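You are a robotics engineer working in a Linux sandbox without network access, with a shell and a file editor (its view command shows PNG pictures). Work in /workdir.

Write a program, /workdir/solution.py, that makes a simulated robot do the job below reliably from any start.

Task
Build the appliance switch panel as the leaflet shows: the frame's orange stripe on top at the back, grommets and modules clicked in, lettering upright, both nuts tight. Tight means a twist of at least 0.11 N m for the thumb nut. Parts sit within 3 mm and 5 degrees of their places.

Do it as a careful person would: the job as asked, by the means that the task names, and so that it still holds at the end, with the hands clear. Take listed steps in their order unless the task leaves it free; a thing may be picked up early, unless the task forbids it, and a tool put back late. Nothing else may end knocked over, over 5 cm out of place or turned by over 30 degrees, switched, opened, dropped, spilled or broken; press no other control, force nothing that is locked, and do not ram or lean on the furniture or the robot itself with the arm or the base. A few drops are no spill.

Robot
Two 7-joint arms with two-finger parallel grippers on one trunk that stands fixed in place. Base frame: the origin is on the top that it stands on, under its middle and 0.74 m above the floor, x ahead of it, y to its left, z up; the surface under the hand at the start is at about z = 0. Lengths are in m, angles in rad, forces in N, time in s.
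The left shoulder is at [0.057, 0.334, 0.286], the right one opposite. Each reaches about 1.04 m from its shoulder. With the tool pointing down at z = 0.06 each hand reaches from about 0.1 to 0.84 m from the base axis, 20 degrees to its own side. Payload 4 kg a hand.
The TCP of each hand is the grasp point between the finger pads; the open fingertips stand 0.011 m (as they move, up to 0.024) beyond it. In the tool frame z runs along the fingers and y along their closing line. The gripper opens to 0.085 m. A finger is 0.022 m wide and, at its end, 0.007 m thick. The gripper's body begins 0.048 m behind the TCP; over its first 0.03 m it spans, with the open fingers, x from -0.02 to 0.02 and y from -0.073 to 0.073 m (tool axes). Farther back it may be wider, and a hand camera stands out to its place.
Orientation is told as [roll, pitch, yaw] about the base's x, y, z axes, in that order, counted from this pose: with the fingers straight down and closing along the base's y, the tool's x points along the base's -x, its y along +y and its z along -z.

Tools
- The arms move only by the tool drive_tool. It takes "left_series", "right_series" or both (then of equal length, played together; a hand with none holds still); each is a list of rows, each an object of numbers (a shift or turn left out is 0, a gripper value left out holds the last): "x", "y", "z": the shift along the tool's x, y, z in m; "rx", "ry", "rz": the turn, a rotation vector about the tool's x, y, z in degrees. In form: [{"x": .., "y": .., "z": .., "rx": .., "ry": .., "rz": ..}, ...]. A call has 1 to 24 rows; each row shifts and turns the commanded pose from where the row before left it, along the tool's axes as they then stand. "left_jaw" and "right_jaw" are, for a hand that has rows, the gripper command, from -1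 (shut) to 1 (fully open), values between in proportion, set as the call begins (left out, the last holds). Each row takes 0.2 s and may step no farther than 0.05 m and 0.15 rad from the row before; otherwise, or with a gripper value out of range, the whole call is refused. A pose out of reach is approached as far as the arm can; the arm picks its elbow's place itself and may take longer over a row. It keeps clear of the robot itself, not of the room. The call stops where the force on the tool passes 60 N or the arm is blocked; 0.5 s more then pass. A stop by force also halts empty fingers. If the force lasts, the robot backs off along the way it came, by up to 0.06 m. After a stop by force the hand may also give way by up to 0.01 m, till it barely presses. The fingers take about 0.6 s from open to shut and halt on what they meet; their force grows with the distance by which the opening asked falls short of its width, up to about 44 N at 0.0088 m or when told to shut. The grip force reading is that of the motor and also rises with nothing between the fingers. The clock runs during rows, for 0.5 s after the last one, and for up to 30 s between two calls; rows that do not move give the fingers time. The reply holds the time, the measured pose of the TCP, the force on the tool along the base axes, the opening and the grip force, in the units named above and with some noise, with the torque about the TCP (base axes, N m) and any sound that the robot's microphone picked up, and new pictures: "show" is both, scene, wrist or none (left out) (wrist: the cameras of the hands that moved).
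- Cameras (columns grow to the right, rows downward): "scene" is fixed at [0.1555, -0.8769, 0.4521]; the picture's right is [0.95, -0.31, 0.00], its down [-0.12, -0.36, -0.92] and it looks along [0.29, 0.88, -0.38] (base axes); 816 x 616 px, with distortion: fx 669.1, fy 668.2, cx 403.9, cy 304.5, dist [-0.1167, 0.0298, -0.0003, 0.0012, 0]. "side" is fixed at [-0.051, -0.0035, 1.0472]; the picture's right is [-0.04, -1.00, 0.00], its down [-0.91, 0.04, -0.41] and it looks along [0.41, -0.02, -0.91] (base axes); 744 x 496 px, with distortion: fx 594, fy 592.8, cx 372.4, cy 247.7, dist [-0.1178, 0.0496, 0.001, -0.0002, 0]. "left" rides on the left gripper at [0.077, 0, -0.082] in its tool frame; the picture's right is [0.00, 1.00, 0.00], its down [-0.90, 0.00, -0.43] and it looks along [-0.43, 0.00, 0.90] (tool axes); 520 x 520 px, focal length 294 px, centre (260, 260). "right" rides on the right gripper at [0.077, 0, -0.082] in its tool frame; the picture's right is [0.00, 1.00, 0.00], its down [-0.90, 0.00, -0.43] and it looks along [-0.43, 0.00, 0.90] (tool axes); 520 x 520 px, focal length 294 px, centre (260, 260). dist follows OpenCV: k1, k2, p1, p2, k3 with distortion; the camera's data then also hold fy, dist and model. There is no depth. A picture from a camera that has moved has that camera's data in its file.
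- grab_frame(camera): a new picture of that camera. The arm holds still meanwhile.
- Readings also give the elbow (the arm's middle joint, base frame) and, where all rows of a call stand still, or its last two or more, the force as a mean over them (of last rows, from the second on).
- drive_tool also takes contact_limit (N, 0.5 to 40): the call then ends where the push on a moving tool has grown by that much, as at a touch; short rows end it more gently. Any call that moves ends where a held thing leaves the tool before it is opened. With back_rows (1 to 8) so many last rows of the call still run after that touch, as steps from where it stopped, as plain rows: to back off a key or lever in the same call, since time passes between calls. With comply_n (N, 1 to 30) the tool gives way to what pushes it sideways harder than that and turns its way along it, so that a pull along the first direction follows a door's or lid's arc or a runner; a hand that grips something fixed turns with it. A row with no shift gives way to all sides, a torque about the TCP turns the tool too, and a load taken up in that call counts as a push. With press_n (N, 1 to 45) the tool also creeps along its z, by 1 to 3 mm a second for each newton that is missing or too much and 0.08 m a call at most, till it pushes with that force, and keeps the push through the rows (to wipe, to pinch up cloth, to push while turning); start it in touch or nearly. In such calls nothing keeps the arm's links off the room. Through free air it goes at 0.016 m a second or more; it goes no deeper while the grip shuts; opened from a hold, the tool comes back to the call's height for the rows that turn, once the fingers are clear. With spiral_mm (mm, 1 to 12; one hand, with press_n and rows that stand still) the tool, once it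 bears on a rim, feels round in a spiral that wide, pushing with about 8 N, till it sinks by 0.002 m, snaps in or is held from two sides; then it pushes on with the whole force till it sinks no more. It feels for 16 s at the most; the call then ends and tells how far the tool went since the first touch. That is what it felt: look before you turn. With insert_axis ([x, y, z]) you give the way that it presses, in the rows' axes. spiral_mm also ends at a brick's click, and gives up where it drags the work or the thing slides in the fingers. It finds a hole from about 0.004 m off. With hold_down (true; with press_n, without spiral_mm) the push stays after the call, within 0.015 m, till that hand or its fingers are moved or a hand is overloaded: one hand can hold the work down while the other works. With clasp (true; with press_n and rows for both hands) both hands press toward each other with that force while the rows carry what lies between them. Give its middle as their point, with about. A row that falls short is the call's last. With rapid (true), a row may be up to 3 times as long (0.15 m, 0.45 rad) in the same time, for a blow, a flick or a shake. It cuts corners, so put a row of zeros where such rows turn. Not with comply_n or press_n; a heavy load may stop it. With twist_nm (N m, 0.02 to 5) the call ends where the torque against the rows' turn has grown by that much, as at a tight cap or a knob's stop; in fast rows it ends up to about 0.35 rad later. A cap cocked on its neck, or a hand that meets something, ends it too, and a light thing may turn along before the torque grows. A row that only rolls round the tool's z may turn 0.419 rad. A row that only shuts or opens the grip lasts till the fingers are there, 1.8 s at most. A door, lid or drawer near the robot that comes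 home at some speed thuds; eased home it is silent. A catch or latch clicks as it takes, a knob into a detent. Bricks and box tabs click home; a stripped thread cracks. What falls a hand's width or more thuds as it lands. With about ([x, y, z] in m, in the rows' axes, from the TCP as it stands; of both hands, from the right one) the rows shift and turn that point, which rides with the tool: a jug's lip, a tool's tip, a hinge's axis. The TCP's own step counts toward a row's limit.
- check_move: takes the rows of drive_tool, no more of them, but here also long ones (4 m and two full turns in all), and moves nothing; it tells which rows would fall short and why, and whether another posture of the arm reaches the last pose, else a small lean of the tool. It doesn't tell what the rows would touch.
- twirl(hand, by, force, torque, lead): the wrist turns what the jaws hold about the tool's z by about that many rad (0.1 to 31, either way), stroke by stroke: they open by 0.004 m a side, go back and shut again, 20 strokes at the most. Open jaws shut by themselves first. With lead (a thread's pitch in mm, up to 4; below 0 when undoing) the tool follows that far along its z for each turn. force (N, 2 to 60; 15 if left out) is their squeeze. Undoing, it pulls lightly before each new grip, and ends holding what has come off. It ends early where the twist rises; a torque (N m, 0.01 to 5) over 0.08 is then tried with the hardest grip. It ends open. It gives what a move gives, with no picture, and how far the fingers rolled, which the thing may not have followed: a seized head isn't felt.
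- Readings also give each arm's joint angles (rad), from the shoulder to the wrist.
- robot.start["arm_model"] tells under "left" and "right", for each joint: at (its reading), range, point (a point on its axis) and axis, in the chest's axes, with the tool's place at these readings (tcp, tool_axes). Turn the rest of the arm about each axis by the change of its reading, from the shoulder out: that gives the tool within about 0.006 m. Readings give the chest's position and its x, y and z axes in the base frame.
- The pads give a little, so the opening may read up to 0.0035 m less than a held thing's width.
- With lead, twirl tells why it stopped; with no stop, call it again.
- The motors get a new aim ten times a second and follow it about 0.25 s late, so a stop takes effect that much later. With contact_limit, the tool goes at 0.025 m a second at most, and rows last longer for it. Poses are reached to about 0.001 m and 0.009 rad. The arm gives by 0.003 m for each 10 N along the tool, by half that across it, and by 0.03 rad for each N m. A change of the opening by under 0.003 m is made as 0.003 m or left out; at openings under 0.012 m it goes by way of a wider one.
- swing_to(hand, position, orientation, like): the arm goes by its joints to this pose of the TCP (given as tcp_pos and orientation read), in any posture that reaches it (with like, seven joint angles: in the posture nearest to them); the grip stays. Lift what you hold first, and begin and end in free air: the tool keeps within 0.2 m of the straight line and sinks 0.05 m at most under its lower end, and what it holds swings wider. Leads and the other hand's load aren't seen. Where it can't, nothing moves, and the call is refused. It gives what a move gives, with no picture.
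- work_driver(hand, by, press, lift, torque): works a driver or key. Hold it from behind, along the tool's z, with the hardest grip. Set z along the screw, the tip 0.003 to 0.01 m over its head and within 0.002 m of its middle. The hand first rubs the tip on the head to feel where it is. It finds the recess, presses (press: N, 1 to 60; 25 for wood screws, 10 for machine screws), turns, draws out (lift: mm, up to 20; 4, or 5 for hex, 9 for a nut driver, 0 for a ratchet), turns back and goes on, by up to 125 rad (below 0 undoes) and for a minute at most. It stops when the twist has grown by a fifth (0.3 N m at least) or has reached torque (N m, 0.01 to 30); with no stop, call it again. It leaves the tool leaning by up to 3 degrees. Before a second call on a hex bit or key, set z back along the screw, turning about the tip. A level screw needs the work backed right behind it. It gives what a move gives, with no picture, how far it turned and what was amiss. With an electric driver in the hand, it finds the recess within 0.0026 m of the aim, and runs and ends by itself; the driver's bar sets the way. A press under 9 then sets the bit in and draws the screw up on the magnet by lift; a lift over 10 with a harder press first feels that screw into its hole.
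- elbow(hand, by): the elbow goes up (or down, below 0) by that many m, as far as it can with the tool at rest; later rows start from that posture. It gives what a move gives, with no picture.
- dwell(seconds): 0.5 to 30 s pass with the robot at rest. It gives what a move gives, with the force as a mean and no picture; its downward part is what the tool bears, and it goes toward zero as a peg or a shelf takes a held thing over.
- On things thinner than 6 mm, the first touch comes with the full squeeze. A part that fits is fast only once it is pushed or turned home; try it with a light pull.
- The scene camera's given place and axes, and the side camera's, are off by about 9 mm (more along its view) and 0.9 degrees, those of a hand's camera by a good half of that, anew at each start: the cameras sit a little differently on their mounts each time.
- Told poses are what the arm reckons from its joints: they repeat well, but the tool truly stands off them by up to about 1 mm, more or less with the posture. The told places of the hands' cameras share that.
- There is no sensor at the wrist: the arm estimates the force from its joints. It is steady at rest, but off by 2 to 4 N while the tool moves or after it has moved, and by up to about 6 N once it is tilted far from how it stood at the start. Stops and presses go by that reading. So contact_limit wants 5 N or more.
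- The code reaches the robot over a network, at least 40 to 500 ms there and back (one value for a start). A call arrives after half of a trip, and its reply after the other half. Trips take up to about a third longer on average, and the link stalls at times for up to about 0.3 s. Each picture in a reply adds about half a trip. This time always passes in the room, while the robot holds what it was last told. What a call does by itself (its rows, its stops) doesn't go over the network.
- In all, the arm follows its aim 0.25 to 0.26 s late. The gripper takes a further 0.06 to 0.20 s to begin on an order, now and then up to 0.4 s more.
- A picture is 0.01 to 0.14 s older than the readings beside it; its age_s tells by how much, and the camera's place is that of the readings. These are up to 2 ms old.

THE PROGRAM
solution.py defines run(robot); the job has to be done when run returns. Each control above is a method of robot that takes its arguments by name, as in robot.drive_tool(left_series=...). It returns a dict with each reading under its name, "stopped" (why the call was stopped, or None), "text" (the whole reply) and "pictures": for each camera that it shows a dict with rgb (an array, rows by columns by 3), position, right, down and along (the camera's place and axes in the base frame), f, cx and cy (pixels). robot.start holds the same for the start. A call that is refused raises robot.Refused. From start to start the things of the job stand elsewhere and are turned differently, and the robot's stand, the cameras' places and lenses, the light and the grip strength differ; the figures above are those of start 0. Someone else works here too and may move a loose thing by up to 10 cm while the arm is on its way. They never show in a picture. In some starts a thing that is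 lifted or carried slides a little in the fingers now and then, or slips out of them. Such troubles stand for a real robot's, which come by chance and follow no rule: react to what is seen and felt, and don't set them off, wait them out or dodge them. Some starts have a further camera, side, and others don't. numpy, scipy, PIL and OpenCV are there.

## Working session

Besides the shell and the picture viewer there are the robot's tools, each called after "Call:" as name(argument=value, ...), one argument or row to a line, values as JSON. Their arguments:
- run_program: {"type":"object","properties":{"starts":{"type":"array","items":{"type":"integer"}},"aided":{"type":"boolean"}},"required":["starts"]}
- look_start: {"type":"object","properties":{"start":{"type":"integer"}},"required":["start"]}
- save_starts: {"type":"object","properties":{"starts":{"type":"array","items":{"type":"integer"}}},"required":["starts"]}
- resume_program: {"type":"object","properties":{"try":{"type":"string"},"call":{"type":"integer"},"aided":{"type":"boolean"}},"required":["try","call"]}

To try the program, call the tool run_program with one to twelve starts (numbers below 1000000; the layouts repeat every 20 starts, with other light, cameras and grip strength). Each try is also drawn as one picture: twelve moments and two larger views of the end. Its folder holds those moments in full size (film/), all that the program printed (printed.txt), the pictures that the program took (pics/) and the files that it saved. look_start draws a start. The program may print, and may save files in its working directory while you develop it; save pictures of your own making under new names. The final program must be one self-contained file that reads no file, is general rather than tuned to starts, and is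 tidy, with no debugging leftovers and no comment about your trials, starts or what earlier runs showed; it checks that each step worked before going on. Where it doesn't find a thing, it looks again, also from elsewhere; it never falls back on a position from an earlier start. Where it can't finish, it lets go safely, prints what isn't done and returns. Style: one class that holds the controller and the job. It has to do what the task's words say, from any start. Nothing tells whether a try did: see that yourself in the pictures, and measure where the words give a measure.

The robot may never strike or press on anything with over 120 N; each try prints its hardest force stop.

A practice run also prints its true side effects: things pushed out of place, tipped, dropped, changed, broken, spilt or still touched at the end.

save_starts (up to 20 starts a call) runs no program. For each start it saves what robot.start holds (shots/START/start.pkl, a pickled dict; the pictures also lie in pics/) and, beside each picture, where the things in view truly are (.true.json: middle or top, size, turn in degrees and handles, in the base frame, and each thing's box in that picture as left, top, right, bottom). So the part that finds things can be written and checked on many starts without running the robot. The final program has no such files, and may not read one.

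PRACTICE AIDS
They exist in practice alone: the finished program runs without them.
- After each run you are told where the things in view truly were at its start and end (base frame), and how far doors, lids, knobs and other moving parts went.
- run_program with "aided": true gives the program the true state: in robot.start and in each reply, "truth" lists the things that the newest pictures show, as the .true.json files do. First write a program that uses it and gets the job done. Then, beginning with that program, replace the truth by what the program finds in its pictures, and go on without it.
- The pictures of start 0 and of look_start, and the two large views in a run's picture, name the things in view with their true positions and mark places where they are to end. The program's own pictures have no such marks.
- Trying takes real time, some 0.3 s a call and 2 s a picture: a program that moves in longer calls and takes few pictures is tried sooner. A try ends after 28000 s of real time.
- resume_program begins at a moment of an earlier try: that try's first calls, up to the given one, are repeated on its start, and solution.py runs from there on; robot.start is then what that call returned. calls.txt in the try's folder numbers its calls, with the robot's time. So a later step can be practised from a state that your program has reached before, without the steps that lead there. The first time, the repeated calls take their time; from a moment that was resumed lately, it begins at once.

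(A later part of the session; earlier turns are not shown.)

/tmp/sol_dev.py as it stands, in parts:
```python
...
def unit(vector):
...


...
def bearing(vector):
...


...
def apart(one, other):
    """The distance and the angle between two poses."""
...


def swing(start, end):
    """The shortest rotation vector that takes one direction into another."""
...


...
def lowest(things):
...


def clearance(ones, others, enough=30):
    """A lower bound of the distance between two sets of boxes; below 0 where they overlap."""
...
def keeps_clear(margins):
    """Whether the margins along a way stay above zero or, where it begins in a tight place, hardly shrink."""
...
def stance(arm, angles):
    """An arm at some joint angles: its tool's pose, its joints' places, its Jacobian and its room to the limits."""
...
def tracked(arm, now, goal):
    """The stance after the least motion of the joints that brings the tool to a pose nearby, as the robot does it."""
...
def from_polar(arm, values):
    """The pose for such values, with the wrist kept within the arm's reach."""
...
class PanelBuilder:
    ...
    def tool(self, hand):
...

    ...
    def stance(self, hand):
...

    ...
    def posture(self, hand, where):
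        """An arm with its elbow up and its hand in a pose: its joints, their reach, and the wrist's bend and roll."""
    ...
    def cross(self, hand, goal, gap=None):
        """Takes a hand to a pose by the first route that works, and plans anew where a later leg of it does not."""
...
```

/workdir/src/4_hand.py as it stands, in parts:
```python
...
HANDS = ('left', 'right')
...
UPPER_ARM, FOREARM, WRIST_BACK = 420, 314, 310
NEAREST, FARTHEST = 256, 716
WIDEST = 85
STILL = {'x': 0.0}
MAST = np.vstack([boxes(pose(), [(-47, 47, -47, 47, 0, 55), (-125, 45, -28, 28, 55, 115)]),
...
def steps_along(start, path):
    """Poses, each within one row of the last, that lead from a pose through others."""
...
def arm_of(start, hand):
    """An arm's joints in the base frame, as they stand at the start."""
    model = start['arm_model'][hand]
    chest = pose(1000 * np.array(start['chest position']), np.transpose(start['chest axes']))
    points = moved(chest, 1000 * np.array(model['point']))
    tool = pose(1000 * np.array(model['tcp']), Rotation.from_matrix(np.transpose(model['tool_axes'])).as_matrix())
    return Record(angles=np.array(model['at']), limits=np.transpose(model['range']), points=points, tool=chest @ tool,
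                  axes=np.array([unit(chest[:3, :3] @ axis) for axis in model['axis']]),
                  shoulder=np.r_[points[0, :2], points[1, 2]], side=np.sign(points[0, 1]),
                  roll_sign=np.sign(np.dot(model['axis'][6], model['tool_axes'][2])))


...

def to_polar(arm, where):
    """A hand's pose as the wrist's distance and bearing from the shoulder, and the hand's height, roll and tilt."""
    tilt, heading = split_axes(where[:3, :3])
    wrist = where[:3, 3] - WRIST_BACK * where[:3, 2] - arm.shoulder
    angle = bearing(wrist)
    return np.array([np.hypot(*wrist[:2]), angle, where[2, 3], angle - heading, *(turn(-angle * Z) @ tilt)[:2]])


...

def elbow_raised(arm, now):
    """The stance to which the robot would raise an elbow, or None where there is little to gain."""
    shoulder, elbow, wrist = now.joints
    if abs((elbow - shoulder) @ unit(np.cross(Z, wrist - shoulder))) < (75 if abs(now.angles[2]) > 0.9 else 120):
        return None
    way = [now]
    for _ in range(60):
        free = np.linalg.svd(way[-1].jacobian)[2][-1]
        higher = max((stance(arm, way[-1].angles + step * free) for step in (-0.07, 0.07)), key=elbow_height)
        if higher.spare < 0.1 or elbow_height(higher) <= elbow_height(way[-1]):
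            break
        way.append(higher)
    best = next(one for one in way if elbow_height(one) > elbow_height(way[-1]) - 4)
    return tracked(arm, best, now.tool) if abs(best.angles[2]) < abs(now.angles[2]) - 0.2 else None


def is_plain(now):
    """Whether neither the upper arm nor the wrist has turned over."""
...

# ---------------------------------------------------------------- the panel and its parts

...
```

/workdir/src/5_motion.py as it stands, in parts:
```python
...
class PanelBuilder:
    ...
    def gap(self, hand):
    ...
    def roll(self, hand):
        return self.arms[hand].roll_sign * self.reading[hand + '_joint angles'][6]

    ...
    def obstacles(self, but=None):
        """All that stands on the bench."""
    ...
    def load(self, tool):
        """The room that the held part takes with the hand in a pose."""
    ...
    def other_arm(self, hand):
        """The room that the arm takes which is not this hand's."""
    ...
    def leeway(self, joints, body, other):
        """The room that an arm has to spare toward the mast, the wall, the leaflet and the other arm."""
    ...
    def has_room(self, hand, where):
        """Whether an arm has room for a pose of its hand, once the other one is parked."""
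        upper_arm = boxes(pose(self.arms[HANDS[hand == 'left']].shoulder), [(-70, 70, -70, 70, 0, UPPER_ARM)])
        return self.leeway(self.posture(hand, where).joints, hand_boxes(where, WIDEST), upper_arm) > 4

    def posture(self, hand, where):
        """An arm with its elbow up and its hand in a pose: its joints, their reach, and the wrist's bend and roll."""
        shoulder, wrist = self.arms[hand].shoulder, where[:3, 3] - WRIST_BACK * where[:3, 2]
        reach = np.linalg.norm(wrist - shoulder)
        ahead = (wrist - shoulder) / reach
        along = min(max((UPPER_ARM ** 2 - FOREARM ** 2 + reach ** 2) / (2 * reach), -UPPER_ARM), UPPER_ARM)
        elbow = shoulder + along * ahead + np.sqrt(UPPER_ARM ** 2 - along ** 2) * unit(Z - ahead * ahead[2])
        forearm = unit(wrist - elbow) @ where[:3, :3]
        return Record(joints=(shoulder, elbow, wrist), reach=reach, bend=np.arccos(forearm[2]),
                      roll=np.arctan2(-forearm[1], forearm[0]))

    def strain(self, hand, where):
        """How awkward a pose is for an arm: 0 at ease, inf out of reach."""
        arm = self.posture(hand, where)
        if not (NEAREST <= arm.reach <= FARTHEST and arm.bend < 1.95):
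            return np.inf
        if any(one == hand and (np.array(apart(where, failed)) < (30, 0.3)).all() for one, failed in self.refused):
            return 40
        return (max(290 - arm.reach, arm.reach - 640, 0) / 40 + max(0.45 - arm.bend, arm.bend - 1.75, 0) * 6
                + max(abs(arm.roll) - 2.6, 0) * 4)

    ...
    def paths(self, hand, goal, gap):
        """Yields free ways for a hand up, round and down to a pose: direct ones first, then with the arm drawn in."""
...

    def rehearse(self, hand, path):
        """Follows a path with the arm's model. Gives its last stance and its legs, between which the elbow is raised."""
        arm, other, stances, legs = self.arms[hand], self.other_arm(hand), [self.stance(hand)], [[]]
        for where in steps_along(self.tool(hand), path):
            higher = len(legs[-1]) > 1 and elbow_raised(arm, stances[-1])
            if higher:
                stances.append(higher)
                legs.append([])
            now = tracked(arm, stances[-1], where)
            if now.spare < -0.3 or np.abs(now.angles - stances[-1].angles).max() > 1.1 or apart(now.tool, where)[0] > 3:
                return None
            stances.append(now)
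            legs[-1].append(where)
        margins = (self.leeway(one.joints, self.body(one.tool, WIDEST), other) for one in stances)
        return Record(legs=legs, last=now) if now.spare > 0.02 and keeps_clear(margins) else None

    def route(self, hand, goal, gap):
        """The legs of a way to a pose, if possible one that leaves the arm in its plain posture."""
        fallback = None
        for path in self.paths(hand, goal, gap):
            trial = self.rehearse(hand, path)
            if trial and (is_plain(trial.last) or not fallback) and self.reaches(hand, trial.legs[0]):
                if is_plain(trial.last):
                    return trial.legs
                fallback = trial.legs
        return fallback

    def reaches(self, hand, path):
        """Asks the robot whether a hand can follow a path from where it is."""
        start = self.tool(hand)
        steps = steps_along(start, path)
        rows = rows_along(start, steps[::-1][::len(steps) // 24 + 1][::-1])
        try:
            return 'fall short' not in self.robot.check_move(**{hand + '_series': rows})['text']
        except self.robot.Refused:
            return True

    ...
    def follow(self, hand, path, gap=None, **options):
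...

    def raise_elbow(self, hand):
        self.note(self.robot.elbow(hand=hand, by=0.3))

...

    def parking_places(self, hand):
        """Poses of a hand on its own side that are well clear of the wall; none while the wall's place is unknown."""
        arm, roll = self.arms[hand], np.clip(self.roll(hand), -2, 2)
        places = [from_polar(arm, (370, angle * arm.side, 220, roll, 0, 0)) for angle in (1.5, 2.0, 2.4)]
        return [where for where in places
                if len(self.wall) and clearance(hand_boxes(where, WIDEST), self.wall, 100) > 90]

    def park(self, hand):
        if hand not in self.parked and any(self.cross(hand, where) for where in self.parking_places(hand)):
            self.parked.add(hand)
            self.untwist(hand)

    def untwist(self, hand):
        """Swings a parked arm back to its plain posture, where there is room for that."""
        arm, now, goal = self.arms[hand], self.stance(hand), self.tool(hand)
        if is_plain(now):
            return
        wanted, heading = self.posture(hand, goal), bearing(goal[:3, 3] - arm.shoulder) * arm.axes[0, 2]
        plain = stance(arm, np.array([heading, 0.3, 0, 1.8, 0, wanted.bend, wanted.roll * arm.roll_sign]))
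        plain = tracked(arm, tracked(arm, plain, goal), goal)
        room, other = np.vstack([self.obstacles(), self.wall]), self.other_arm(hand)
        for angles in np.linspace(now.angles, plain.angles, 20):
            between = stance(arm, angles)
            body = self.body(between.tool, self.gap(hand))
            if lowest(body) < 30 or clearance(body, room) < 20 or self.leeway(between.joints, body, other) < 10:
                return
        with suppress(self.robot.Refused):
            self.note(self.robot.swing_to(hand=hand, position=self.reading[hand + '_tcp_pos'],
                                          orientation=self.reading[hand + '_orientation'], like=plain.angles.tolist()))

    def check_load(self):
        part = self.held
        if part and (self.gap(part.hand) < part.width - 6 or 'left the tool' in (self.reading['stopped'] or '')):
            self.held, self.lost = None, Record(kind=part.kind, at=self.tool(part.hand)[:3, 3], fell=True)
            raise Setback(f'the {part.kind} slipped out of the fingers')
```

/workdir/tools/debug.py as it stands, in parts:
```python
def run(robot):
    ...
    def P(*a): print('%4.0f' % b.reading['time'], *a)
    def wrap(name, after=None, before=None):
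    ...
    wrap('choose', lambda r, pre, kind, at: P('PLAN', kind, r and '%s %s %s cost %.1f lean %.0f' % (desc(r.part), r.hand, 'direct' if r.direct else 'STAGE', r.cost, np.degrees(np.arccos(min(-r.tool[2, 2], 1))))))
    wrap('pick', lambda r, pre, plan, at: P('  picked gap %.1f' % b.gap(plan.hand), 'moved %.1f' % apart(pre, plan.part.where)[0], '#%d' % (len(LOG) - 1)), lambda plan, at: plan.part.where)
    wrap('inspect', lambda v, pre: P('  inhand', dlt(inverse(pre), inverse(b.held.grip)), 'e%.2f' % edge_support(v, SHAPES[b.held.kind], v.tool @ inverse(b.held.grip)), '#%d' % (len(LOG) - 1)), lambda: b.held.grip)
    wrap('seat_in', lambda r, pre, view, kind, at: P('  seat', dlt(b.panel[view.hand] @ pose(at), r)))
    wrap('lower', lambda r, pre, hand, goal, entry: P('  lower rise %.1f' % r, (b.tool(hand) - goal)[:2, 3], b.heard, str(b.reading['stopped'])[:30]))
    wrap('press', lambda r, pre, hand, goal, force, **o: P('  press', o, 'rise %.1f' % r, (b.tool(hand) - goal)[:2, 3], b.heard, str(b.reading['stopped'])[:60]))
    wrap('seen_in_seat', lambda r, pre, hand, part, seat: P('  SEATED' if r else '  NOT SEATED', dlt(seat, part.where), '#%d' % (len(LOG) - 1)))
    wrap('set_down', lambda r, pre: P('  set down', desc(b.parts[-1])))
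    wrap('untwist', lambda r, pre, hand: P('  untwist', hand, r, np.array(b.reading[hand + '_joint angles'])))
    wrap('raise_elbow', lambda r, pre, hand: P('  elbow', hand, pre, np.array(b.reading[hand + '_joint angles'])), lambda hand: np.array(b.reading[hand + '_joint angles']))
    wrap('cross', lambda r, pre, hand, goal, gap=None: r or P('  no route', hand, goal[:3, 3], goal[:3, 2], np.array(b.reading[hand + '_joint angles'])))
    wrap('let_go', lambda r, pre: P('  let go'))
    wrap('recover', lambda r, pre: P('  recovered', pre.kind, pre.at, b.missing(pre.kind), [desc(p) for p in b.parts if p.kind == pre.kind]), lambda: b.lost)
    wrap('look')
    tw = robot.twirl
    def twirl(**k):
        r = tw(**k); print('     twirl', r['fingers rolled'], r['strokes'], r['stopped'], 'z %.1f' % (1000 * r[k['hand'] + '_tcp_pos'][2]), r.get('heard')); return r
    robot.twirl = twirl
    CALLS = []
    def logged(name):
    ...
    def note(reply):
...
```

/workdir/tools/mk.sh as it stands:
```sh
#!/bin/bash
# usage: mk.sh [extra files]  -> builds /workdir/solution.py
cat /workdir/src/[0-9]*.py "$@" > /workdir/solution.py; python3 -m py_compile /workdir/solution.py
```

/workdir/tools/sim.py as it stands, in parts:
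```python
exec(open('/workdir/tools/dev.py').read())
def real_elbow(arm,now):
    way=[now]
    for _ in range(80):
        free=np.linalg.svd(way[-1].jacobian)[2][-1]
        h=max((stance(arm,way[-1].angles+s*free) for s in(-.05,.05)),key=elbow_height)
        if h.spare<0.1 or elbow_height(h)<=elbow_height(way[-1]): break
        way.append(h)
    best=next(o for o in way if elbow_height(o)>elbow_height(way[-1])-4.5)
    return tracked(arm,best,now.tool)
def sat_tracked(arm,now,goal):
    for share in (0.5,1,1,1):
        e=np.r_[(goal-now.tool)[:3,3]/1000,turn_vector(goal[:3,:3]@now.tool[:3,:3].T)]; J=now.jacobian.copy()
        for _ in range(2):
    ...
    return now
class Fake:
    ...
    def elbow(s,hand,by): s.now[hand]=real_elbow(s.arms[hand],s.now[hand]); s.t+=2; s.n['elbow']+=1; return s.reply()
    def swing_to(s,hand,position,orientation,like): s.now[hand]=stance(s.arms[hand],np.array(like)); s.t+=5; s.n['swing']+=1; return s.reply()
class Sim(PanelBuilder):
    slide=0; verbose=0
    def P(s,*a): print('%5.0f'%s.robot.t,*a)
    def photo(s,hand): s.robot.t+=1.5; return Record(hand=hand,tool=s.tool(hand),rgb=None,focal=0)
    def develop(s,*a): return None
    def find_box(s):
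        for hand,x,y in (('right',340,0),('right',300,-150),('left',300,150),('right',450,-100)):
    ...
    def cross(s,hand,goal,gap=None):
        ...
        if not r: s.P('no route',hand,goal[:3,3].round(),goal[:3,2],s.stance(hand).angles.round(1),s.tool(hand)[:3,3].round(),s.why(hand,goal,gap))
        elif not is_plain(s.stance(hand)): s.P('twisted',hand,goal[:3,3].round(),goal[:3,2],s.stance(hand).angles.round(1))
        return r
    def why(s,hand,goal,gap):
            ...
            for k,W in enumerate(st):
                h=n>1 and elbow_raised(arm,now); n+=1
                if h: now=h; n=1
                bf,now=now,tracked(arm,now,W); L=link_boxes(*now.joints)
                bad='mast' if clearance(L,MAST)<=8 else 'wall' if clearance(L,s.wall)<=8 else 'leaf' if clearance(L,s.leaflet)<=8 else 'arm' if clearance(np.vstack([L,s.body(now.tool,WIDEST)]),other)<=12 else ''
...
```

```bash
cd /workdir; export OMP_NUM_THREADS=1; cat > /tmp/exp.py <<'E'
def EXPERIMENT(b,P):
    import time
    np.set_printoptions(precision=2)
    def plain(hand,goal):
        arm=b.arms[hand]; w=b.posture(hand,goal); S,E_,W=w.joints
        out=unit((W-S)*(1,1,0)); q2=np.arctan2((E_-S)@out,(E_-S)[2]); q4=np.arccos(unit(E_-S)@unit(W-E_))
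        now=stance(arm,np.array([bearing(out)*arm.axes[0,2],q2,0,q4,0,w.bend,w.roll*arm.roll_sign]))
        for _ in range(3): now=tracked(arm,now,goal)
        return now
    def sw(hand,vals):
        arm=b.arms[hand]; goal=from_polar(arm,vals); pl=plain(hand,goal); q0=b.stance(hand).angles; t0=b.reading['time']; r0=time.time(); T0=b.tool(hand)
        dev=max(np.linalg.norm(np.cross(stance(arm,q).tool[:3,3]-T0[:3,3],unit(goal[:3,3]-T0[:3,3]))) for q in np.linspace(q0,pl.angles,20))
        o=Rotation.from_matrix(goal[:3,:3]@np.diag([-1,1,-1])).as_euler('xyz')
        try: r=b.robot.swing_to(hand=hand,position=(goal[:3,3]/1000).tolist(),orientation=o.tolist(),like=pl.angles.tolist())
        except b.robot.Refused as e: P('refused dev %.0f'%dev,pl.angles-q0,e); return
        b.note(r); P('dq',pl.angles-q0,'off',b.stance(hand).angles-pl.angles,'dt %.1f real %.1f dev %.0f'%(r['time']-t0,time.time()-r0,dev),'err %.1f %.3f'%apart(b.tool(hand),goal),r['stopped'])
    if b.stance('left').angles[0]>1:
        sw('right',(400,-1.5,200,-0.5,0,0)); P(b.reading['text'])
    else:
        for v in [(400,-0.3,200,2,0,0),(400,-0.8,200,2,0,0),(400,-0.8,200,-1,0,0),(400,-0.8,150,-1,0,0),(500,-0.8,150,-1,0,0),(200,-0.5,300,0,0,0),(200,-2,300,0,0,0),(200,0,300,0,0,0),(450,0,200,0,0,0),(450,-2.0,200,0,0,0),(450,-1.0,200,0,0.6,0),(450,-1.0,200,0,-0.6,0),(450,-1.0,200,0,0,0.7),(450,-1.0,200,0,0,-0.7),(450,-1.0,200,2.9,0,0),(450,-1.0,200,-2.9,0,0),(450,-1.0,130,-2.9,0,0),(460,-1.0,130,-2.9,0,0)]: sw('right',v)
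E
tools/mk.sh tools/debug.py /tmp/exp.py
```

```text
(no output)
```

Call:
run_program(
  starts=[6,3],
)

```text
start 6: the program ran to its end; ended at 6 s after 1 calls; force stops 0; side effects: none; picture: runs/017_start6/film.png
truly, at the start (base frame, m): grid frame middle [0.312, -0.333, 0.018], turned -84.0 degrees; brown fuse carrier middle [0.439, 0.363, 0.016], turned 84.0 degrees; red fuse carrier middle [0.524, 0.233, 0.016], turned -65.0 degrees; brown fuse carrier middle [0.504, -0.144, 0.016], turned -37.0 degrees; red fuse carrier middle [0.21, 0.293, 0.016], turned -144.0 degrees; brass cover plate middle [0.498, -0.297, 0.017], turned -88.0 degrees; cable grommet middle [0.226, -0.186, 0.009], turned -58.0 degrees; cable grommet middle [0.376, -0.185, 0.009], turned -126.0 degrees; blue rocker module middle [0.525, 0.174, 0.012], turned -163.0 degrees; fuse module middle [0.283, 0.088, 0.012], turned 88.0 degrees; yellow rocker module middle [0.342, 0.282, 0.02], turned -95.0 degrees; fuse module middle [0.331, 0.151, 0.012], turned 169.0 degrees; green rocker module middle [0.426, 0.167, 0.012], turned -80.0 degrees; fuse module middle [0.347, 0.212, 0.018], turned -69.0 degrees; black rocker module middle [0.443, 0.256, 0.02], turned -85.0 degrees; fuse module middle [0.349, 0.364, 0.012], turned 11.0 degrees
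truly, at the end (base frame, m): grid frame middle [0.312, -0.333, 0.018], turned -84.0 degrees; brown fuse carrier middle [0.439, 0.363, 0.016], turned 84.0 degrees; red fuse carrier middle [0.524, 0.233, 0.016], turned -65.0 degrees; brown fuse carrier middle [0.504, -0.144, 0.016], turned -37.0 degrees; red fuse carrier middle [0.21, 0.293, 0.016], turned -144.0 degrees; brass cover plate middle [0.498, -0.297, 0.017], turned -88.0 degrees; cable grommet middle [0.226, -0.186, 0.009], turned -58.0 degrees; cable grommet middle [0.376, -0.185, 0.009], turned -126.0 degrees; blue rocker module middle [0.525, 0.174, 0.012], turned -163.0 degrees; fuse module middle [0.283, 0.088, 0.012], turned 88.0 degrees; yellow rocker module middle [0.342, 0.282, 0.02], turned -95.0 degrees; fuse module middle [0.331, 0.151, 0.012], turned 169.0 degrees; green rocker module middle [0.426, 0.167, 0.012], turned -80.0 degrees; fuse module middle [0.347, 0.212, 0.018], turned -69.0 degrees; black rocker module middle [0.443, 0.256, 0.02], turned -85.0 degrees; fuse module middle [0.349, 0.364, 0.012], turned 11.0 degrees
fitted 0

start 3: the program ran to its end; ended at 99 s after 18 calls; force stops 0; side effects: none; picture: runs/017_start3/film.png
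truly, at the start (base frame, m): grid frame middle [0.226, -0.289, 0.018], turned -89.0 degrees; brown fuse carrier middle [0.488, 0.343, 0.016], turned -74.0 degrees; red fuse carrier middle [0.197, 0.405, 0.016], turned 9.0 degrees; brown fuse carrier middle [0.531, 0.234, 0.016], turned -56.0 degrees; red fuse carrier middle [0.449, 0.059, 0.016], turned 19.0 degrees; brass cover plate middle [0.455, -0.246, 0.017], turned -91.0 degrees; cable grommet middle [0.208, -0.162, 0.009], turned -146.0 degrees; cable grommet middle [0.314, -0.146, 0.009], turned -59.0 degrees; blue rocker module middle [0.441, 0.215, 0.012], turned 18.0 degrees; fuse module middle [0.255, 0.184, 0.012], turned 138.0 degrees; yellow rocker module middle [0.374, 0.405, 0.012], turned 166.0 degrees; fuse module middle [0.233, 0.254, 0.012], turned 9.0 degrees; green rocker module middle [0.428, 0.145, 0.02], turned -82.0 degrees; fuse module middle [0.326, 0.222, 0.012], turned 133.0 degrees; black rocker module middle [0.428, 0.319, 0.02], turned -125.0 degrees; fuse module middle [0.357, 0.322, 0.012], turned -51.0 degrees
truly, at the end (base frame, m): grid frame middle [0.226, -0.289, 0.018], turned -89.0 degrees; brown fuse carrier middle [0.488, 0.343, 0.016], turned -74.0 degrees; red fuse carrier middle [0.197, 0.405, 0.016], turned 9.0 degrees; brown fuse carrier middle [0.531, 0.234, 0.016], turned -56.0 degrees; red fuse carrier middle [0.449, 0.059, 0.016], turned 19.0 degrees; brass cover plate middle [0.455, -0.246, 0.017], turned -91.0 degrees; cable grommet middle [0.208, -0.162, 0.009], turned -146.0 degrees; cable grommet middle [0.314, -0.146, 0.009], turned -59.0 degrees; blue rocker module middle [0.441, 0.215, 0.012], turned 18.0 degrees; fuse module middle [0.255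, 0.184, 0.012], turned 138.0 degrees; yellow rocker module middle [0.374, 0.405, 0.012], turned 166.0 degrees; fuse module middle [0.233, 0.254, 0.012], turned 9.0 degrees; green rocker module middle [0.428, 0.145, 0.02], turned -82.0 degrees; fuse module middle [0.326, 0.222, 0.012], turned 133.0 degrees; black rocker module middle [0.428, 0.319, 0.02], turned -125.0 degrees; fuse module middle [0.357, 0.322, 0.012], turned -51.0 degrees
fitted 0
```

```bash
cd /workdir; cat runs/017_start6/dbg.txt | cut -c1-400; cat runs/017_start3/dbg.txt | cut -c1-260; ls runs/017_start6/film; grep -n "sinks\|swing" runs/017_start6/*.txt | head -3
```

```text
   6 dq [-1.64 -0.06  0.57  0.39 -0.22 -0.39 -1.92] off [ 0.03  0.    0.04 -0.01 -0.01  0.01  0.02] dt 6.3 real 4.6 dev 201 err 0.5 0.005 None
   6 time: 6.3
left_tcp_pos: [0.3837, 0.2533, 0.3503]
left_orientation: [-0.001, 0.002, 0.0]
left_contact_force: [0.3, 0.0, -0.1]
left_wrist_torque: [-0.05, 0.04, 0.03]
left_gripper_width: 0.0852
left_grip_force: 0.0
left_joint angles: [2.189, -0.574, 1.295, 1.693, 0.548, 1.616, 2.227]
left_elbow: [0.197, 0.5059, 0.643]
right_tcp_pos: [0.0884, -0.7294, 0.2003]
right_orientation: [-0.001, -0.005, 2.143]
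right_contact_force: [1.3, 0.0, 0.6]
right_wrist_torque: [0.13, 0.07, 0.05]
right_gripper_width: 0.0852
right_grip_force: 0.2
right_joint angles: [-1.47, 0.337, 0.042, 1.817, -0.014, 0.993, 0.52]
right_elbow: [0.0689, -0.4691, 0.6829]
chest position: [0.0001, -0.0, 0.2857]
chest axes: [[1.0, 0.0, 0.0], [0.0, 1.0, 0.0], [0.0, 0.0, 1.0]]
   6 END fitted 0 pics 0 real 5 cpu 0
  14 dq [-0.17  0.06  0.71  0.31 -0.18 -0.44 -4.56] off [ 0.04  0.    0.05 -0.   -0.02  0.    0.02] dt 14.1 real 10.0 dev 31 err 0.3 0.003 None
  16 dq [-0.54 -0.   -0.05  0.    0.02 -0.   -0.02] off [ 0.01 -0.    0.02  0.   -0.01 -0.    0.02] dt 2.4 real 2.4 dev 12 err 0.7 0.006 None
  26 dq [-0.01  0.   -0.02 -0.    0.01  0.    2.98] off [-0. -0. -0.  0.  0. -0.  0.] dt 9.8 real 8.0 dev 0 err 0.5 0.001 None
  28 dq [ 0.    0.08  0.    0.08 -0.   -0.15 -0.  ] off [ 0.  0. -0.  0.  0. -0.  0.] dt 1.5 real 1.5 dev 1 err 1.0 0.002 None
  30 dq [ 0.    0.19  0.   -0.35 -0.    0.16 -0.  ] off [ 0.    0.    0.01 -0.   -0.    0.    0.  ] dt 2.0 real 1.6 dev 1 err 0.6 0.002 None
  34 dq [ 0.3  -0.85 -0.    0.54  0.01  0.31 -1.  ] off [-0.02 -0.   -0.01 -0.   -0.   -0.    0.01] dt 3.9 real 3.2 dev 43 err 0.5 0.005 None
  39 dq [-1.48  0.    0.01  0.    0.    0.   -0.01] off [-0.03 -0.   -0.02 -0.   -0.01  0.    0.01] dt 4.9 real 3.9 dev 54 err 0.5 0.002 None
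  45 dq [ 2.03  0.    0.02  0.    0.01 -0.   -0.01] off [-0.02  0.   -0.02 -0.   -0.    0.    0.01] dt 6.3 real 4.5 dev 92 err 0.5 0.003 None
  48 dq [ 0.02  0.68  0.02 -0.43  0.   -0.25 -0.01] off [-0.    0.   -0.01 -0.    0.01  0.01 -0.01] dt 2.8 real 2.4 dev 23 err 0.5 0.004 None
  54 dq [-2.   -0.    0.01  0.   -0.01 -0.01  0.01] off [ 0.04 -0.    0.05  0.   -0.03 -0.    0.02] dt 6.0 real 4.4 dev 206 err 0.1 0.005 None
  57 dq [ 0.84  0.09 -0.23  0.07 -0.6  -0.07  0.33] off [ 0.01 -0.    0.02 -0.   -0.01  0.    0.01] dt 3.2 real 2.7 dev 94 err 0.9 0.005 None
  62 dq [ 0.23 -0.01  0.34  0.01  1.27 -0.01 -0.71] off [ 0.01  0.    0.01 -0.   -0.01  0.    0.01] dt 4.7 real 3.4 dev 61 err 0.7 0.004 None
  64 dq [-0.13  0.03 -0.19  0.02 -0.63  0.56  0.35] off [ 0.01  0.    0.   -0.    0.    0.   -0.  ] dt 2.8 real 2.6 dev 31 err 0.5 0.005 None
  70 dq [-0.01 -0.   -0.01 -0.   -0.   -1.4   0.  ] off [ 0.01 -0.    0.01 -0.   -0.04  0.01  0.04] dt 5.1 real 4.2 dev 73 err 0.5 0.003 None
  79 dq [-0.   -0.1  -0.   -0.1   0.04  0.9  -2.93] off [ 0.07 -0.    0.09  0.   -0.04 -0.    0.04] dt 9.4 real 7.8 dev 18 err 0.4 0.004 None
  96 dq [-0.07  0.   -0.09 -0.    0.04  0.    5.76] off [-0.03  0.   -0.04 -0.    0.02  0.   -0.02] dt 17.6 real 13.3 dev 0 err 0.5 0.003 None
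  98 dq [ 0.02  0.1   0.04  0.1  -0.02 -0.2   0.02] off [-0.03  0.   -0.04 -0.    0.03  0.   -0.03] dt 1.7 real 1.6 dev 2 err 0.6 0.004 None
  99 dq [ 0.03  0.02  0.04 -0.03 -0.03  0.02  0.03] off [-0.03  0.   -0.04 -0.    0.03  0.   -0.03] dt 1.1 real 0.8 dev 1 err 0.6 0.004 None
  99 END fitted 0 pics 0 real 78 cpu 0
00_0s.png
01_0s.png
02_0s.png
03_6s.png
04_6s.png
05_6s.png
06_6s.png
07_6s.png
08_6s.png
09_6s.png
10_6s.png
11_6s.png
runs/017_start6/calls.txt:1:1 6.3 s swing_to
```

```bash
cd /workdir; export OMP_NUM_THREADS=1; python3 - <<'E'
p='/workdir/src/4_hand.py'; s=open(p).read()
a=s.index('def elbow_raised'); b=s.index('# ---------------------------------------------------------------- the panel and its parts')
s=s[:a].rstrip('\n')+'\n\n\n'+s[b:]
s=s.replace('''                  shoulder=np.r_[points[0, :2], points[1, 2]], side=np.sign(points[0, 1]),
                  roll_sign=np.sign(np.dot(model['axis'][6], model['tool_axes'][2])))
''','''                  shoulder=np.r_[points[0, :2], points[1, 2]], side=np.sign(points[0, 1]))
''')
s=s.replace('''def to_polar(arm, where):''','''def posture(arm, where):
    """An arm with its elbow up and its hand in a pose: its joints, their reach, and the wrist's bend and roll."""
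    wrist = where[:3, 3] - WRIST_BACK * where[:3, 2]
    reach = np.linalg.norm(wrist - arm.shoulder)
    ahead = (wrist - arm.shoulder) / reach
    along = min(max((UPPER_ARM ** 2 - FOREARM ** 2 + reach ** 2) / (2 * reach), -UPPER_ARM), UPPER_ARM)
    elbow = arm.shoulder + along * ahead + np.sqrt(UPPER_ARM ** 2 - along ** 2) * unit(Z - ahead * ahead[2])
    forearm = unit(wrist - elbow) @ where[:3, :3]
    return Record(joints=(arm.shoulder, elbow, wrist), reach=reach, bend=np.arccos(forearm[2]),
                  roll=np.arctan2(-forearm[1], forearm[0]))


def plain_stance(arm, where):
    """The stance for a pose of the hand in which the elbow is up and neither the upper arm nor the wrist is twisted."""
    plain = posture(arm, where)
    upper_arm, forearm = map(unit, np.diff(plain.joints, axis=0))
    outward = unit((plain.joints[2] - arm.shoulder) * (1, 1, 0))
    side = np.cross(Z, outward)
    angles = np.array([bearing(outward), np.arctan2(upper_arm @ outward, upper_arm[2]), 0, np.arccos(upper_arm @ forearm),
                       np.arctan2(where[:3, 2] @ side, where[:3, 2] @ np.cross(side, forearm)), plain.bend, plain.roll])
    return tracked(arm, stance(arm, angles * JOINT_SENSES), where)


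def to_polar(arm, where):''')
s=s.replace("NEAREST, FARTHEST = 256, 716\n","NEAREST, FARTHEST = 256, 716\nJOINT_SENSES = np.array([-1, 1, -1, 1, -1, 1, -1])\n")
open(p,'w').write(s)

p='/workdir/src/5_motion.py'; s=open(p).read()
s=s.replace("return self.arms[hand].roll_sign * self.reading[hand + '_joint angles'][6]","return JOINT_SENSES[6] * self.reading[hand + '_joint angles'][6]")
a=s.index('    def posture'); b=s.index('    def strain'); s=s[:a]+s[b:]
s=s.replace("self.posture(hand, ","posture(self.arms[hand], ").replace("rolls = self.roll(hand), posture(self.arms[hand], goal)","rolls = self.roll(hand), posture(arm, goal)")
a=s.index('    def rehearse'); b=s.index('    def reaches')
s=s[:a]+'''    def rehearse(self, hand, path):
        """Follows a path with the arm's model, and gives its legs, or None where the arm would not get through.

        A leg is a run of poses, and may end in a swing that brings a drifting arm back to its plain stance.
        """
        arm, other, room = self.arms[hand], self.other_arm(hand), np.vstack([self.obstacles(), self.wall])
        stances, legs = [self.stance(hand)], [Record(poses=[], swing=None)]

        def is_free(now):
            body = self.body(now.tool, self.gap(hand))
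            return min(lowest(body) - 25, clearance(body, room) - 15, self.leeway(now.joints, body, other)) > 0

        steps = steps_along(self.tool(hand), path)
        for where in steps:
            last, plain = stances[-1], plain_stance(arm, where)
            now = tracked(arm, last, where)
            drift = np.abs(plain.angles - now.angles)
            if drift[:6].max() > 0.6 and drift.max() < 3.3 and plain.spare > 0.05 and where is not steps[-1]:
                between = [stance(arm, angles) for angles in np.linspace(last.angles, plain.angles, int(5 * drift.max()))]
                if all(is_free(one) and apart(one.tool, where)[0] < 130 for one in between):
                    stances.append(plain)
                    legs[-1].swing = plain
                    legs.append(Record(poses=[], swing=None))
                    continue
            if now.spare < -0.3 or np.abs(now.angles - last.angles).max() > 1.1 or apart(now.tool, where)[0] > 3:
                return None
            stances.append(now)
            legs[-1].poses.append(where)
        margins = (self.leeway(now.joints, self.body(now.tool, WIDEST), other) for now in stances)
        return legs if stances[-1].spare > 0.02 and keeps_clear(margins) else None

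'''+s[b:]
s=s.replace('''        start = self.tool(hand)
        steps = steps_along(start, path)
        rows =''','''        start = self.tool(hand)
        steps = steps_along(start, path or [start])
        rows =''')
a=s.index('    def raise_elbow'); b=s.index('    def parking_places')
s=s[:a]+'''    def swing(self, hand, goal):
        """Takes an arm by its joints to a stance, and gives why that was stopped."""
        orientation = Rotation.from_matrix(goal.tool[:3, :3] @ np.diag([-1, 1, -1])).as_euler('xyz')
        try:
            self.note(self.robot.swing_to(hand=hand, position=(goal.tool[:3, 3] / 1000).tolist(),
                                          orientation=orientation.tolist(), like=goal.angles.tolist()))
        except self.robot.Refused:
            return None
        self.check_load()
        return self.reading['stopped']

    def travel(self, hand, goal, gap=None):
        """Takes a hand through free air to a pose, with the other one out of the way. Tells whether it got there."""
        self.park(HANDS[hand == 'left'])
        self.parked.discard(hand)
        arrived = self.cross(hand, goal, gap)
        if not arrived:
            self.refused.append((hand, goal))
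        return arrived

    def cross(self, hand, goal, gap=None):
        """Takes a hand to a pose by the first route that works, and plans anew where a later leg of it does not."""
        for _ in range(3):
            routes = (self.rehearse(hand, path) for path in self.paths(hand, goal, max(self.gap(hand), gap or 0)))
            legs = next((legs for legs in routes if legs and self.reaches(hand, legs[0].poses)), None)
            if not legs:
                return False
            for leg in legs:
                if leg is not legs[0] and not self.reaches(hand, leg.poses):
                    break
                if leg.poses and self.follow(hand, leg.poses, gap) or leg.swing and self.swing(hand, leg.swing):
                    return False
            distance, angle = apart(self.tool(hand), goal)
            if distance < 12 and angle < 0.06:
                return True
        return False

'''+s[b:]
s=s.replace("            self.untwist(hand)\n","")
a=s.index('    def untwist'); b=s.index('    def check_load'); s=s[:a]+s[b:]
open(p,'w').write(s)

p='/workdir/tools/sim.py'; s=open(p).read()
a=s.index('def real_elbow'); b=s.index('def sat_tracked'); s=s[:a]+s[b:]
s=s.replace("                h=n>1 and elbow_raised(arm,now); n+=1\n                if h: now=h; n=1\n","                if abs(now.angles[2])>0.6: now=plain_stance(arm,now.tool)\n")
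s=s.replace("elif not is_plain(s.stance(hand))","elif abs(s.stance(hand).angles[2])>0.8 or s.stance(hand).angles[5]<0")
s=s.replace("s.now[hand]=stance(s.arms[hand],np.array(like)); s.t+=5;","s.t+=0.9+2.9*np.abs(s.now[hand].angles-like).max(); s.now[hand]=stance(s.arms[hand],np.array(like));")
s=s.replace("    def P(s,*a): print('%5.0f'%s.robot.t,*a)","    said=0\n    def P(s,*a):\n        s.said+=1\n        if s.said<9 or s.verbose: print('%5.0f'%s.robot.t,*a)")
open(p,'w').write(s)
p='/workdir/tools/debug.py'; s=open(p).read()
s='\n'.join(l for l in s.split('\n') if "wrap('raise_elbow'" not in l and "wrap('untwist'" not in l)
s=s.replace("    wrap('let_go'","    wrap('swing', lambda r, pre, hand, goal: np.abs(b.stance(hand).angles - goal.angles).max() > 0.25 and P('  swing off', hand, pre, goal.angles, b.stance(hand).angles), lambda hand, goal: b.stance(hand).angles)\n    wrap('let_go'")
open(p,'w').write(s)
E
cat > /tmp/a.py <<'E'
exec(open('/workdir/tools/dev.py').read())
s=pickle.load(open('/workdir/shots/3/start.pkl','rb'))
for h in HANDS:
    arm=arm_of(s,h); z=stance(arm,np.zeros(7)); print(z.jacobian[3:].T.round(1).tolist(),z.tool[:3,:3].round(1).tolist())
    for v in [(400,0.3,100,1,0,0),(400,-1,100,-2,0.7,0),(400,1,100,0,-0.7,0.3),(300,1,100,0,0.5,0.9),(200,0,300,0,0,0),(600,0,30,0,0.3,-1)]:
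        W=from_polar(arm,v); p=plain_stance(arm,W); print(p.angles,'%.1f %.3f'%apart(p.tool,W),'%.2f'%posture(arm,W).roll)
E
python3 /tmp/a.py
```

```text
[[0.0, 0.0, -1.0], [-0.0, 1.0, 0.0], [0.0, 0.0, 1.0], [-0.0, 1.0, -0.0], [0.0, -0.0, 1.0], [-0.0, 1.0, -0.0], [0.0, 0.0, 1.0]] [[-1.0, 0.0, 0.0], [-0.0, -1.0, 0.0], [0.0, 0.0, 1.0]]
[-0.69  0.58 -0.55  1.95  0.44  0.74  0.58] 0.3 0.001 1.00
[0.98 0.58 0.29 2.17 1.32 0.69 3.4 ] 140.9 0.160 -2.90
[-1.44  0.78 -0.64  2.02 -0.43  0.75  0.27] 10.7 0.007 0.69
[-0.67  0.85  0.45  2.36  0.28  0.88 -0.14] 2.4 0.000 -0.52
[-0.   -0.25  0.    2.09  0.    1.3   0.01] 0.0 0.000 -0.00
[ 0.31  1.31  0.65  1.23 -3.08  0.25  2.65] 1.0 0.000 -2.36
[[0.0, 0.0, 1.0], [-0.0, 1.0, 0.0], [-0.0, -0.0, -1.0], [-0.0, 1.0, -0.0], [-0.0, -0.0, -1.0], [-0.0, 1.0, -0.0], [-0.0, -0.0, -1.0]] [[-1.0, 0.0, 0.0], [-0.0, -1.0, 0.0], [0.0, 0.0, 1.0]]
[ 0.18  0.51 -0.16  1.96  0.13  0.68 -1.12] 0.6 0.000 1.00
[  7.04   2.74  -8.43   7.2  -14.85  -2.45   5.13] 631.8 2.973 -2.90
[11.45 -3.94  8.4   3.68 -6.94 -9.73 -7.37] 473.7 0.625 0.69
[ 0.67  0.92 -0.88  2.41 -0.56  0.8   0.03] 156.9 0.235 -0.52
[-0.   -0.25  0.    2.09  0.    1.3   0.  ] 0.0 0.000 -0.00
[-0.    1.23  0.    1.21 -2.46  0.41  2.36] 0.0 0.000 -2.36
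```

```bash
cd /workdir; export OMP_NUM_THREADS=1; python3 - <<'E'
p='/workdir/src/4_hand.py'; s=open(p).read()
s=s.replace("JOINT_SENSES = np.array([-1, 1, -1, 1, -1, 1, -1])\n","")
s=s.replace('''    return Record(angles=np.array(model['at']), limits=np.transpose(model['range']), points=points, tool=chest @ tool,
                  axes=np.array([unit(chest[:3, :3] @ axis) for axis in model['axis']]),
                  shoulder=np.r_[points[0, :2], points[1, 2]], side=np.sign(points[0, 1]))
''','''    arm = Record(angles=np.array(model['at']), limits=np.transpose(model['range']), points=points, tool=chest @ tool,
                 axes=np.array([unit(chest[:3, :3] @ axis) for axis in model['axis']]),
                 shoulder=np.r_[points[0, :2], points[1, 2]], side=np.sign(points[0, 1]))
    # With all angles at zero the arm points straight up, and each joint turns about y or z, one way or the other.
    arm.senses = np.sign((Y + Z) @ stance(arm, np.zeros(7)).jacobian[3:])
    return arm
''')
s=s.replace("angles * JOINT_SENSES","angles * arm.senses"); open(p,'w').write(s)
p='/workdir/src/5_motion.py'; s=open(p).read()
s=s.replace("JOINT_SENSES[6]","self.arms[hand].senses[6]"); open(p,'w').write(s)
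E
sed -i 's/self.posture(hand, \([a-z]*\))/posture(self.arms[hand], \1)/' src/[6-9]*.py; python3 /tmp/a.py | grep -v "^\[\["; timeout 500 python3 tools/sim.py 0 0 016_start{9,2,4,8,6} 014_start{3,11,14} 013_start7 012_start1 2>&1 | cut -c1-200 | head -70
```

```text
[-0.3   0.5  -0.    1.96  0.    0.68  1.  ] 0.0 0.000 1.00
[ 1.    0.66  0.    2.01  1.08  0.82 -2.91] 0.0 0.000 -2.90
[-1.    0.69 -0.    2.02 -0.86  1.    0.69] 0.0 0.000 0.69
[-1.    0.82  0.    2.35  0.52  1.01 -0.52] 0.0 0.000 -0.52
[-0.   -0.25  0.    2.09  0.    1.3   0.01] 0.0 0.000 -0.00
[-0.    1.23 -0.    1.2   2.46  0.4  -2.36] 0.0 0.000 -2.36
[ 0.3   0.5   0.    1.96 -0.    0.68 -1.  ] 0.0 0.000 1.00
[-1.    0.66 -0.    2.01 -1.08  0.82  2.91] 0.0 0.000 -2.90
[ 1.    0.69  0.    2.02  0.86  0.99 -0.69] 0.0 0.000 0.69
[ 1.    0.82  0.    2.35 -0.51  1.01  0.52] 0.0 0.000 -0.52
[-0.   -0.25  0.    2.09  0.    1.3   0.  ] 0.0 0.000 -0.00
[-0.    1.23  0.    1.21 -2.46  0.41  2.36] 0.0 0.000 -2.36
== 016_start9 18 parts
  203 surveyed
  631 no route left [ 276. -255.   89.] [ 0.86 -0.31 -0.41] [ 1.   0.7 -0.3  2.2  0.6  0.7  0.1] [218. 115.  27.] mast@23/24 mast@19/24 mast@28/31 mast@21/26 q7@35/41
The panel is built.
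   fitted 18 t 1013 picks 31 {'calls': 392, 'rows': 2118, 'elbow': 0, 'swing': 54, 'short': 0} cpu 14
== 016_start2 18 parts
  167 surveyed
The panel is built.
   fitted 18 t 949 picks 30 {'calls': 372, 'rows': 2133, 'elbow': 0, 'swing': 40, 'short': 0} cpu 15
== 016_start4 18 parts
  170 surveyed
The panel is built.
   fitted 18 t 770 picks 24 {'calls': 303, 'rows': 1712, 'elbow': 0, 'swing': 31, 'short': 0} cpu 9
== 016_start8 18 parts
  158 surveyed
The panel is built.
   fitted 18 t 694 picks 23 {'calls': 285, 'rows': 1472, 'elbow': 0, 'swing': 28, 'short': 0} cpu 8
== 016_start6 18 parts
  180 surveyed
  297 no route right [241. 160.  92.] [ 0.83 -0.   -0.56] [ 1.1  1.1  0.2  1.  -0.5  1.5 -0.4] [265. 164.  27.] arm@9/16 mast@20/27 mast@30/32 mast@21/27 q7@43/49
The panel is built.
   fitted 18 t 835 picks 25 {'calls': 322, 'rows': 1816, 'elbow': 0, 'swing': 40, 'short': 0} cpu 11
== 014_start3 18 parts
   77 no route left [233. 325. 215.] [-0.23  0.   -0.97] [ 0.2  0.3  0.   1.9  0.3  1.  -1.9] [432. 323. 215.] q7@37/38 q7@40/41 q7@41/42 q7@42/43 q7@13/14
  143 no route right [ 219. -307.  231.] [-0.23  0.   -0.97] [ 0.9  0.5  0.4  1.4  0.   1.3 -2.2] [442. -75. 231.] q7@37/38 q7@39/40 q7@40/41 q7@42/43 q7@13/14
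  168 surveyed
The panel is built.
   fitted 18 t 838 picks 28 {'calls': 339, 'rows': 1832, 'elbow': 0, 'swing': 33, 'short': 0} cpu 14
== 014_start11 18 parts
  167 surveyed
The panel is built.
   fitted 18 t 757 picks 25 {'calls': 305, 'rows': 1684, 'elbow': 0, 'swing': 27, 'short': 0} cpu 9
== 014_start14 18 parts
  169 surveyed
The panel is built.
   fitted 18 t 749 picks 23 {'calls': 290, 'rows': 1669, 'elbow': 0, 'swing': 32, 'short': 0} cpu 10
== 013_start7 18 parts
  171 surveyed
The panel is built.
   fitted 18 t 716 picks 24 {'calls': 295, 'rows': 1493, 'elbow': 0, 'swing': 29, 'short': 0} cpu 11
== 012_start1 2 parts
  168 surveyed
Stopped, since no grommet was found. Not fitted: grommet, grommet, frame, blue rocker, yellow rocker, green rocker, black rocker, fuse module, fuse module, fuse module, fuse module, brown carrier, red
   fitted 0 t 171 picks 0 {'calls': 37, 'rows': 395, 'elbow': 0, 'swing': 11, 'short': 0} cpu 2
```

```bash
cd /workdir; export OMP_NUM_THREADS=1; sed -i 's/if not (NEAREST <= arm.reach <= FARTHEST and arm.bend < 1.95):/if not (NEAREST <= arm.reach <= FARTHEST and arm.bend < 1.95 and abs(arm.roll) < 2.97):/' src/5_motion.py; timeout 200 python3 tools/sim.py 0.3 0 016_start{9,2} 014_start3 2>&1 | cut -c1-160 | grep -v "^Trying" | head -30; tools/mk.sh tools/debug.py; cp -r src /tmp/src_018
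```

```text
== 016_start9 18 parts
  207 surveyed
Stopped, since no hand can take the red carrier. Not fitted: red carrier, cover, nut, nut
   fitted 14 t 949 picks 29 {'calls': 368, 'rows': 2005, 'elbow': 0, 'swing': 48, 'short': 0} cpu 12
== 016_start2 18 parts
  201 surveyed
The panel is built.
   fitted 18 t 1127 picks 35 {'calls': 437, 'rows': 2473, 'elbow': 0, 'swing': 54, 'short': 0} cpu 17
== 014_start3 18 parts
  168 surveyed
The panel is built.
   fitted 18 t 963 picks 33 {'calls': 394, 'rows': 2091, 'elbow': 0, 'swing': 35, 'short': 0} cpu 14
```

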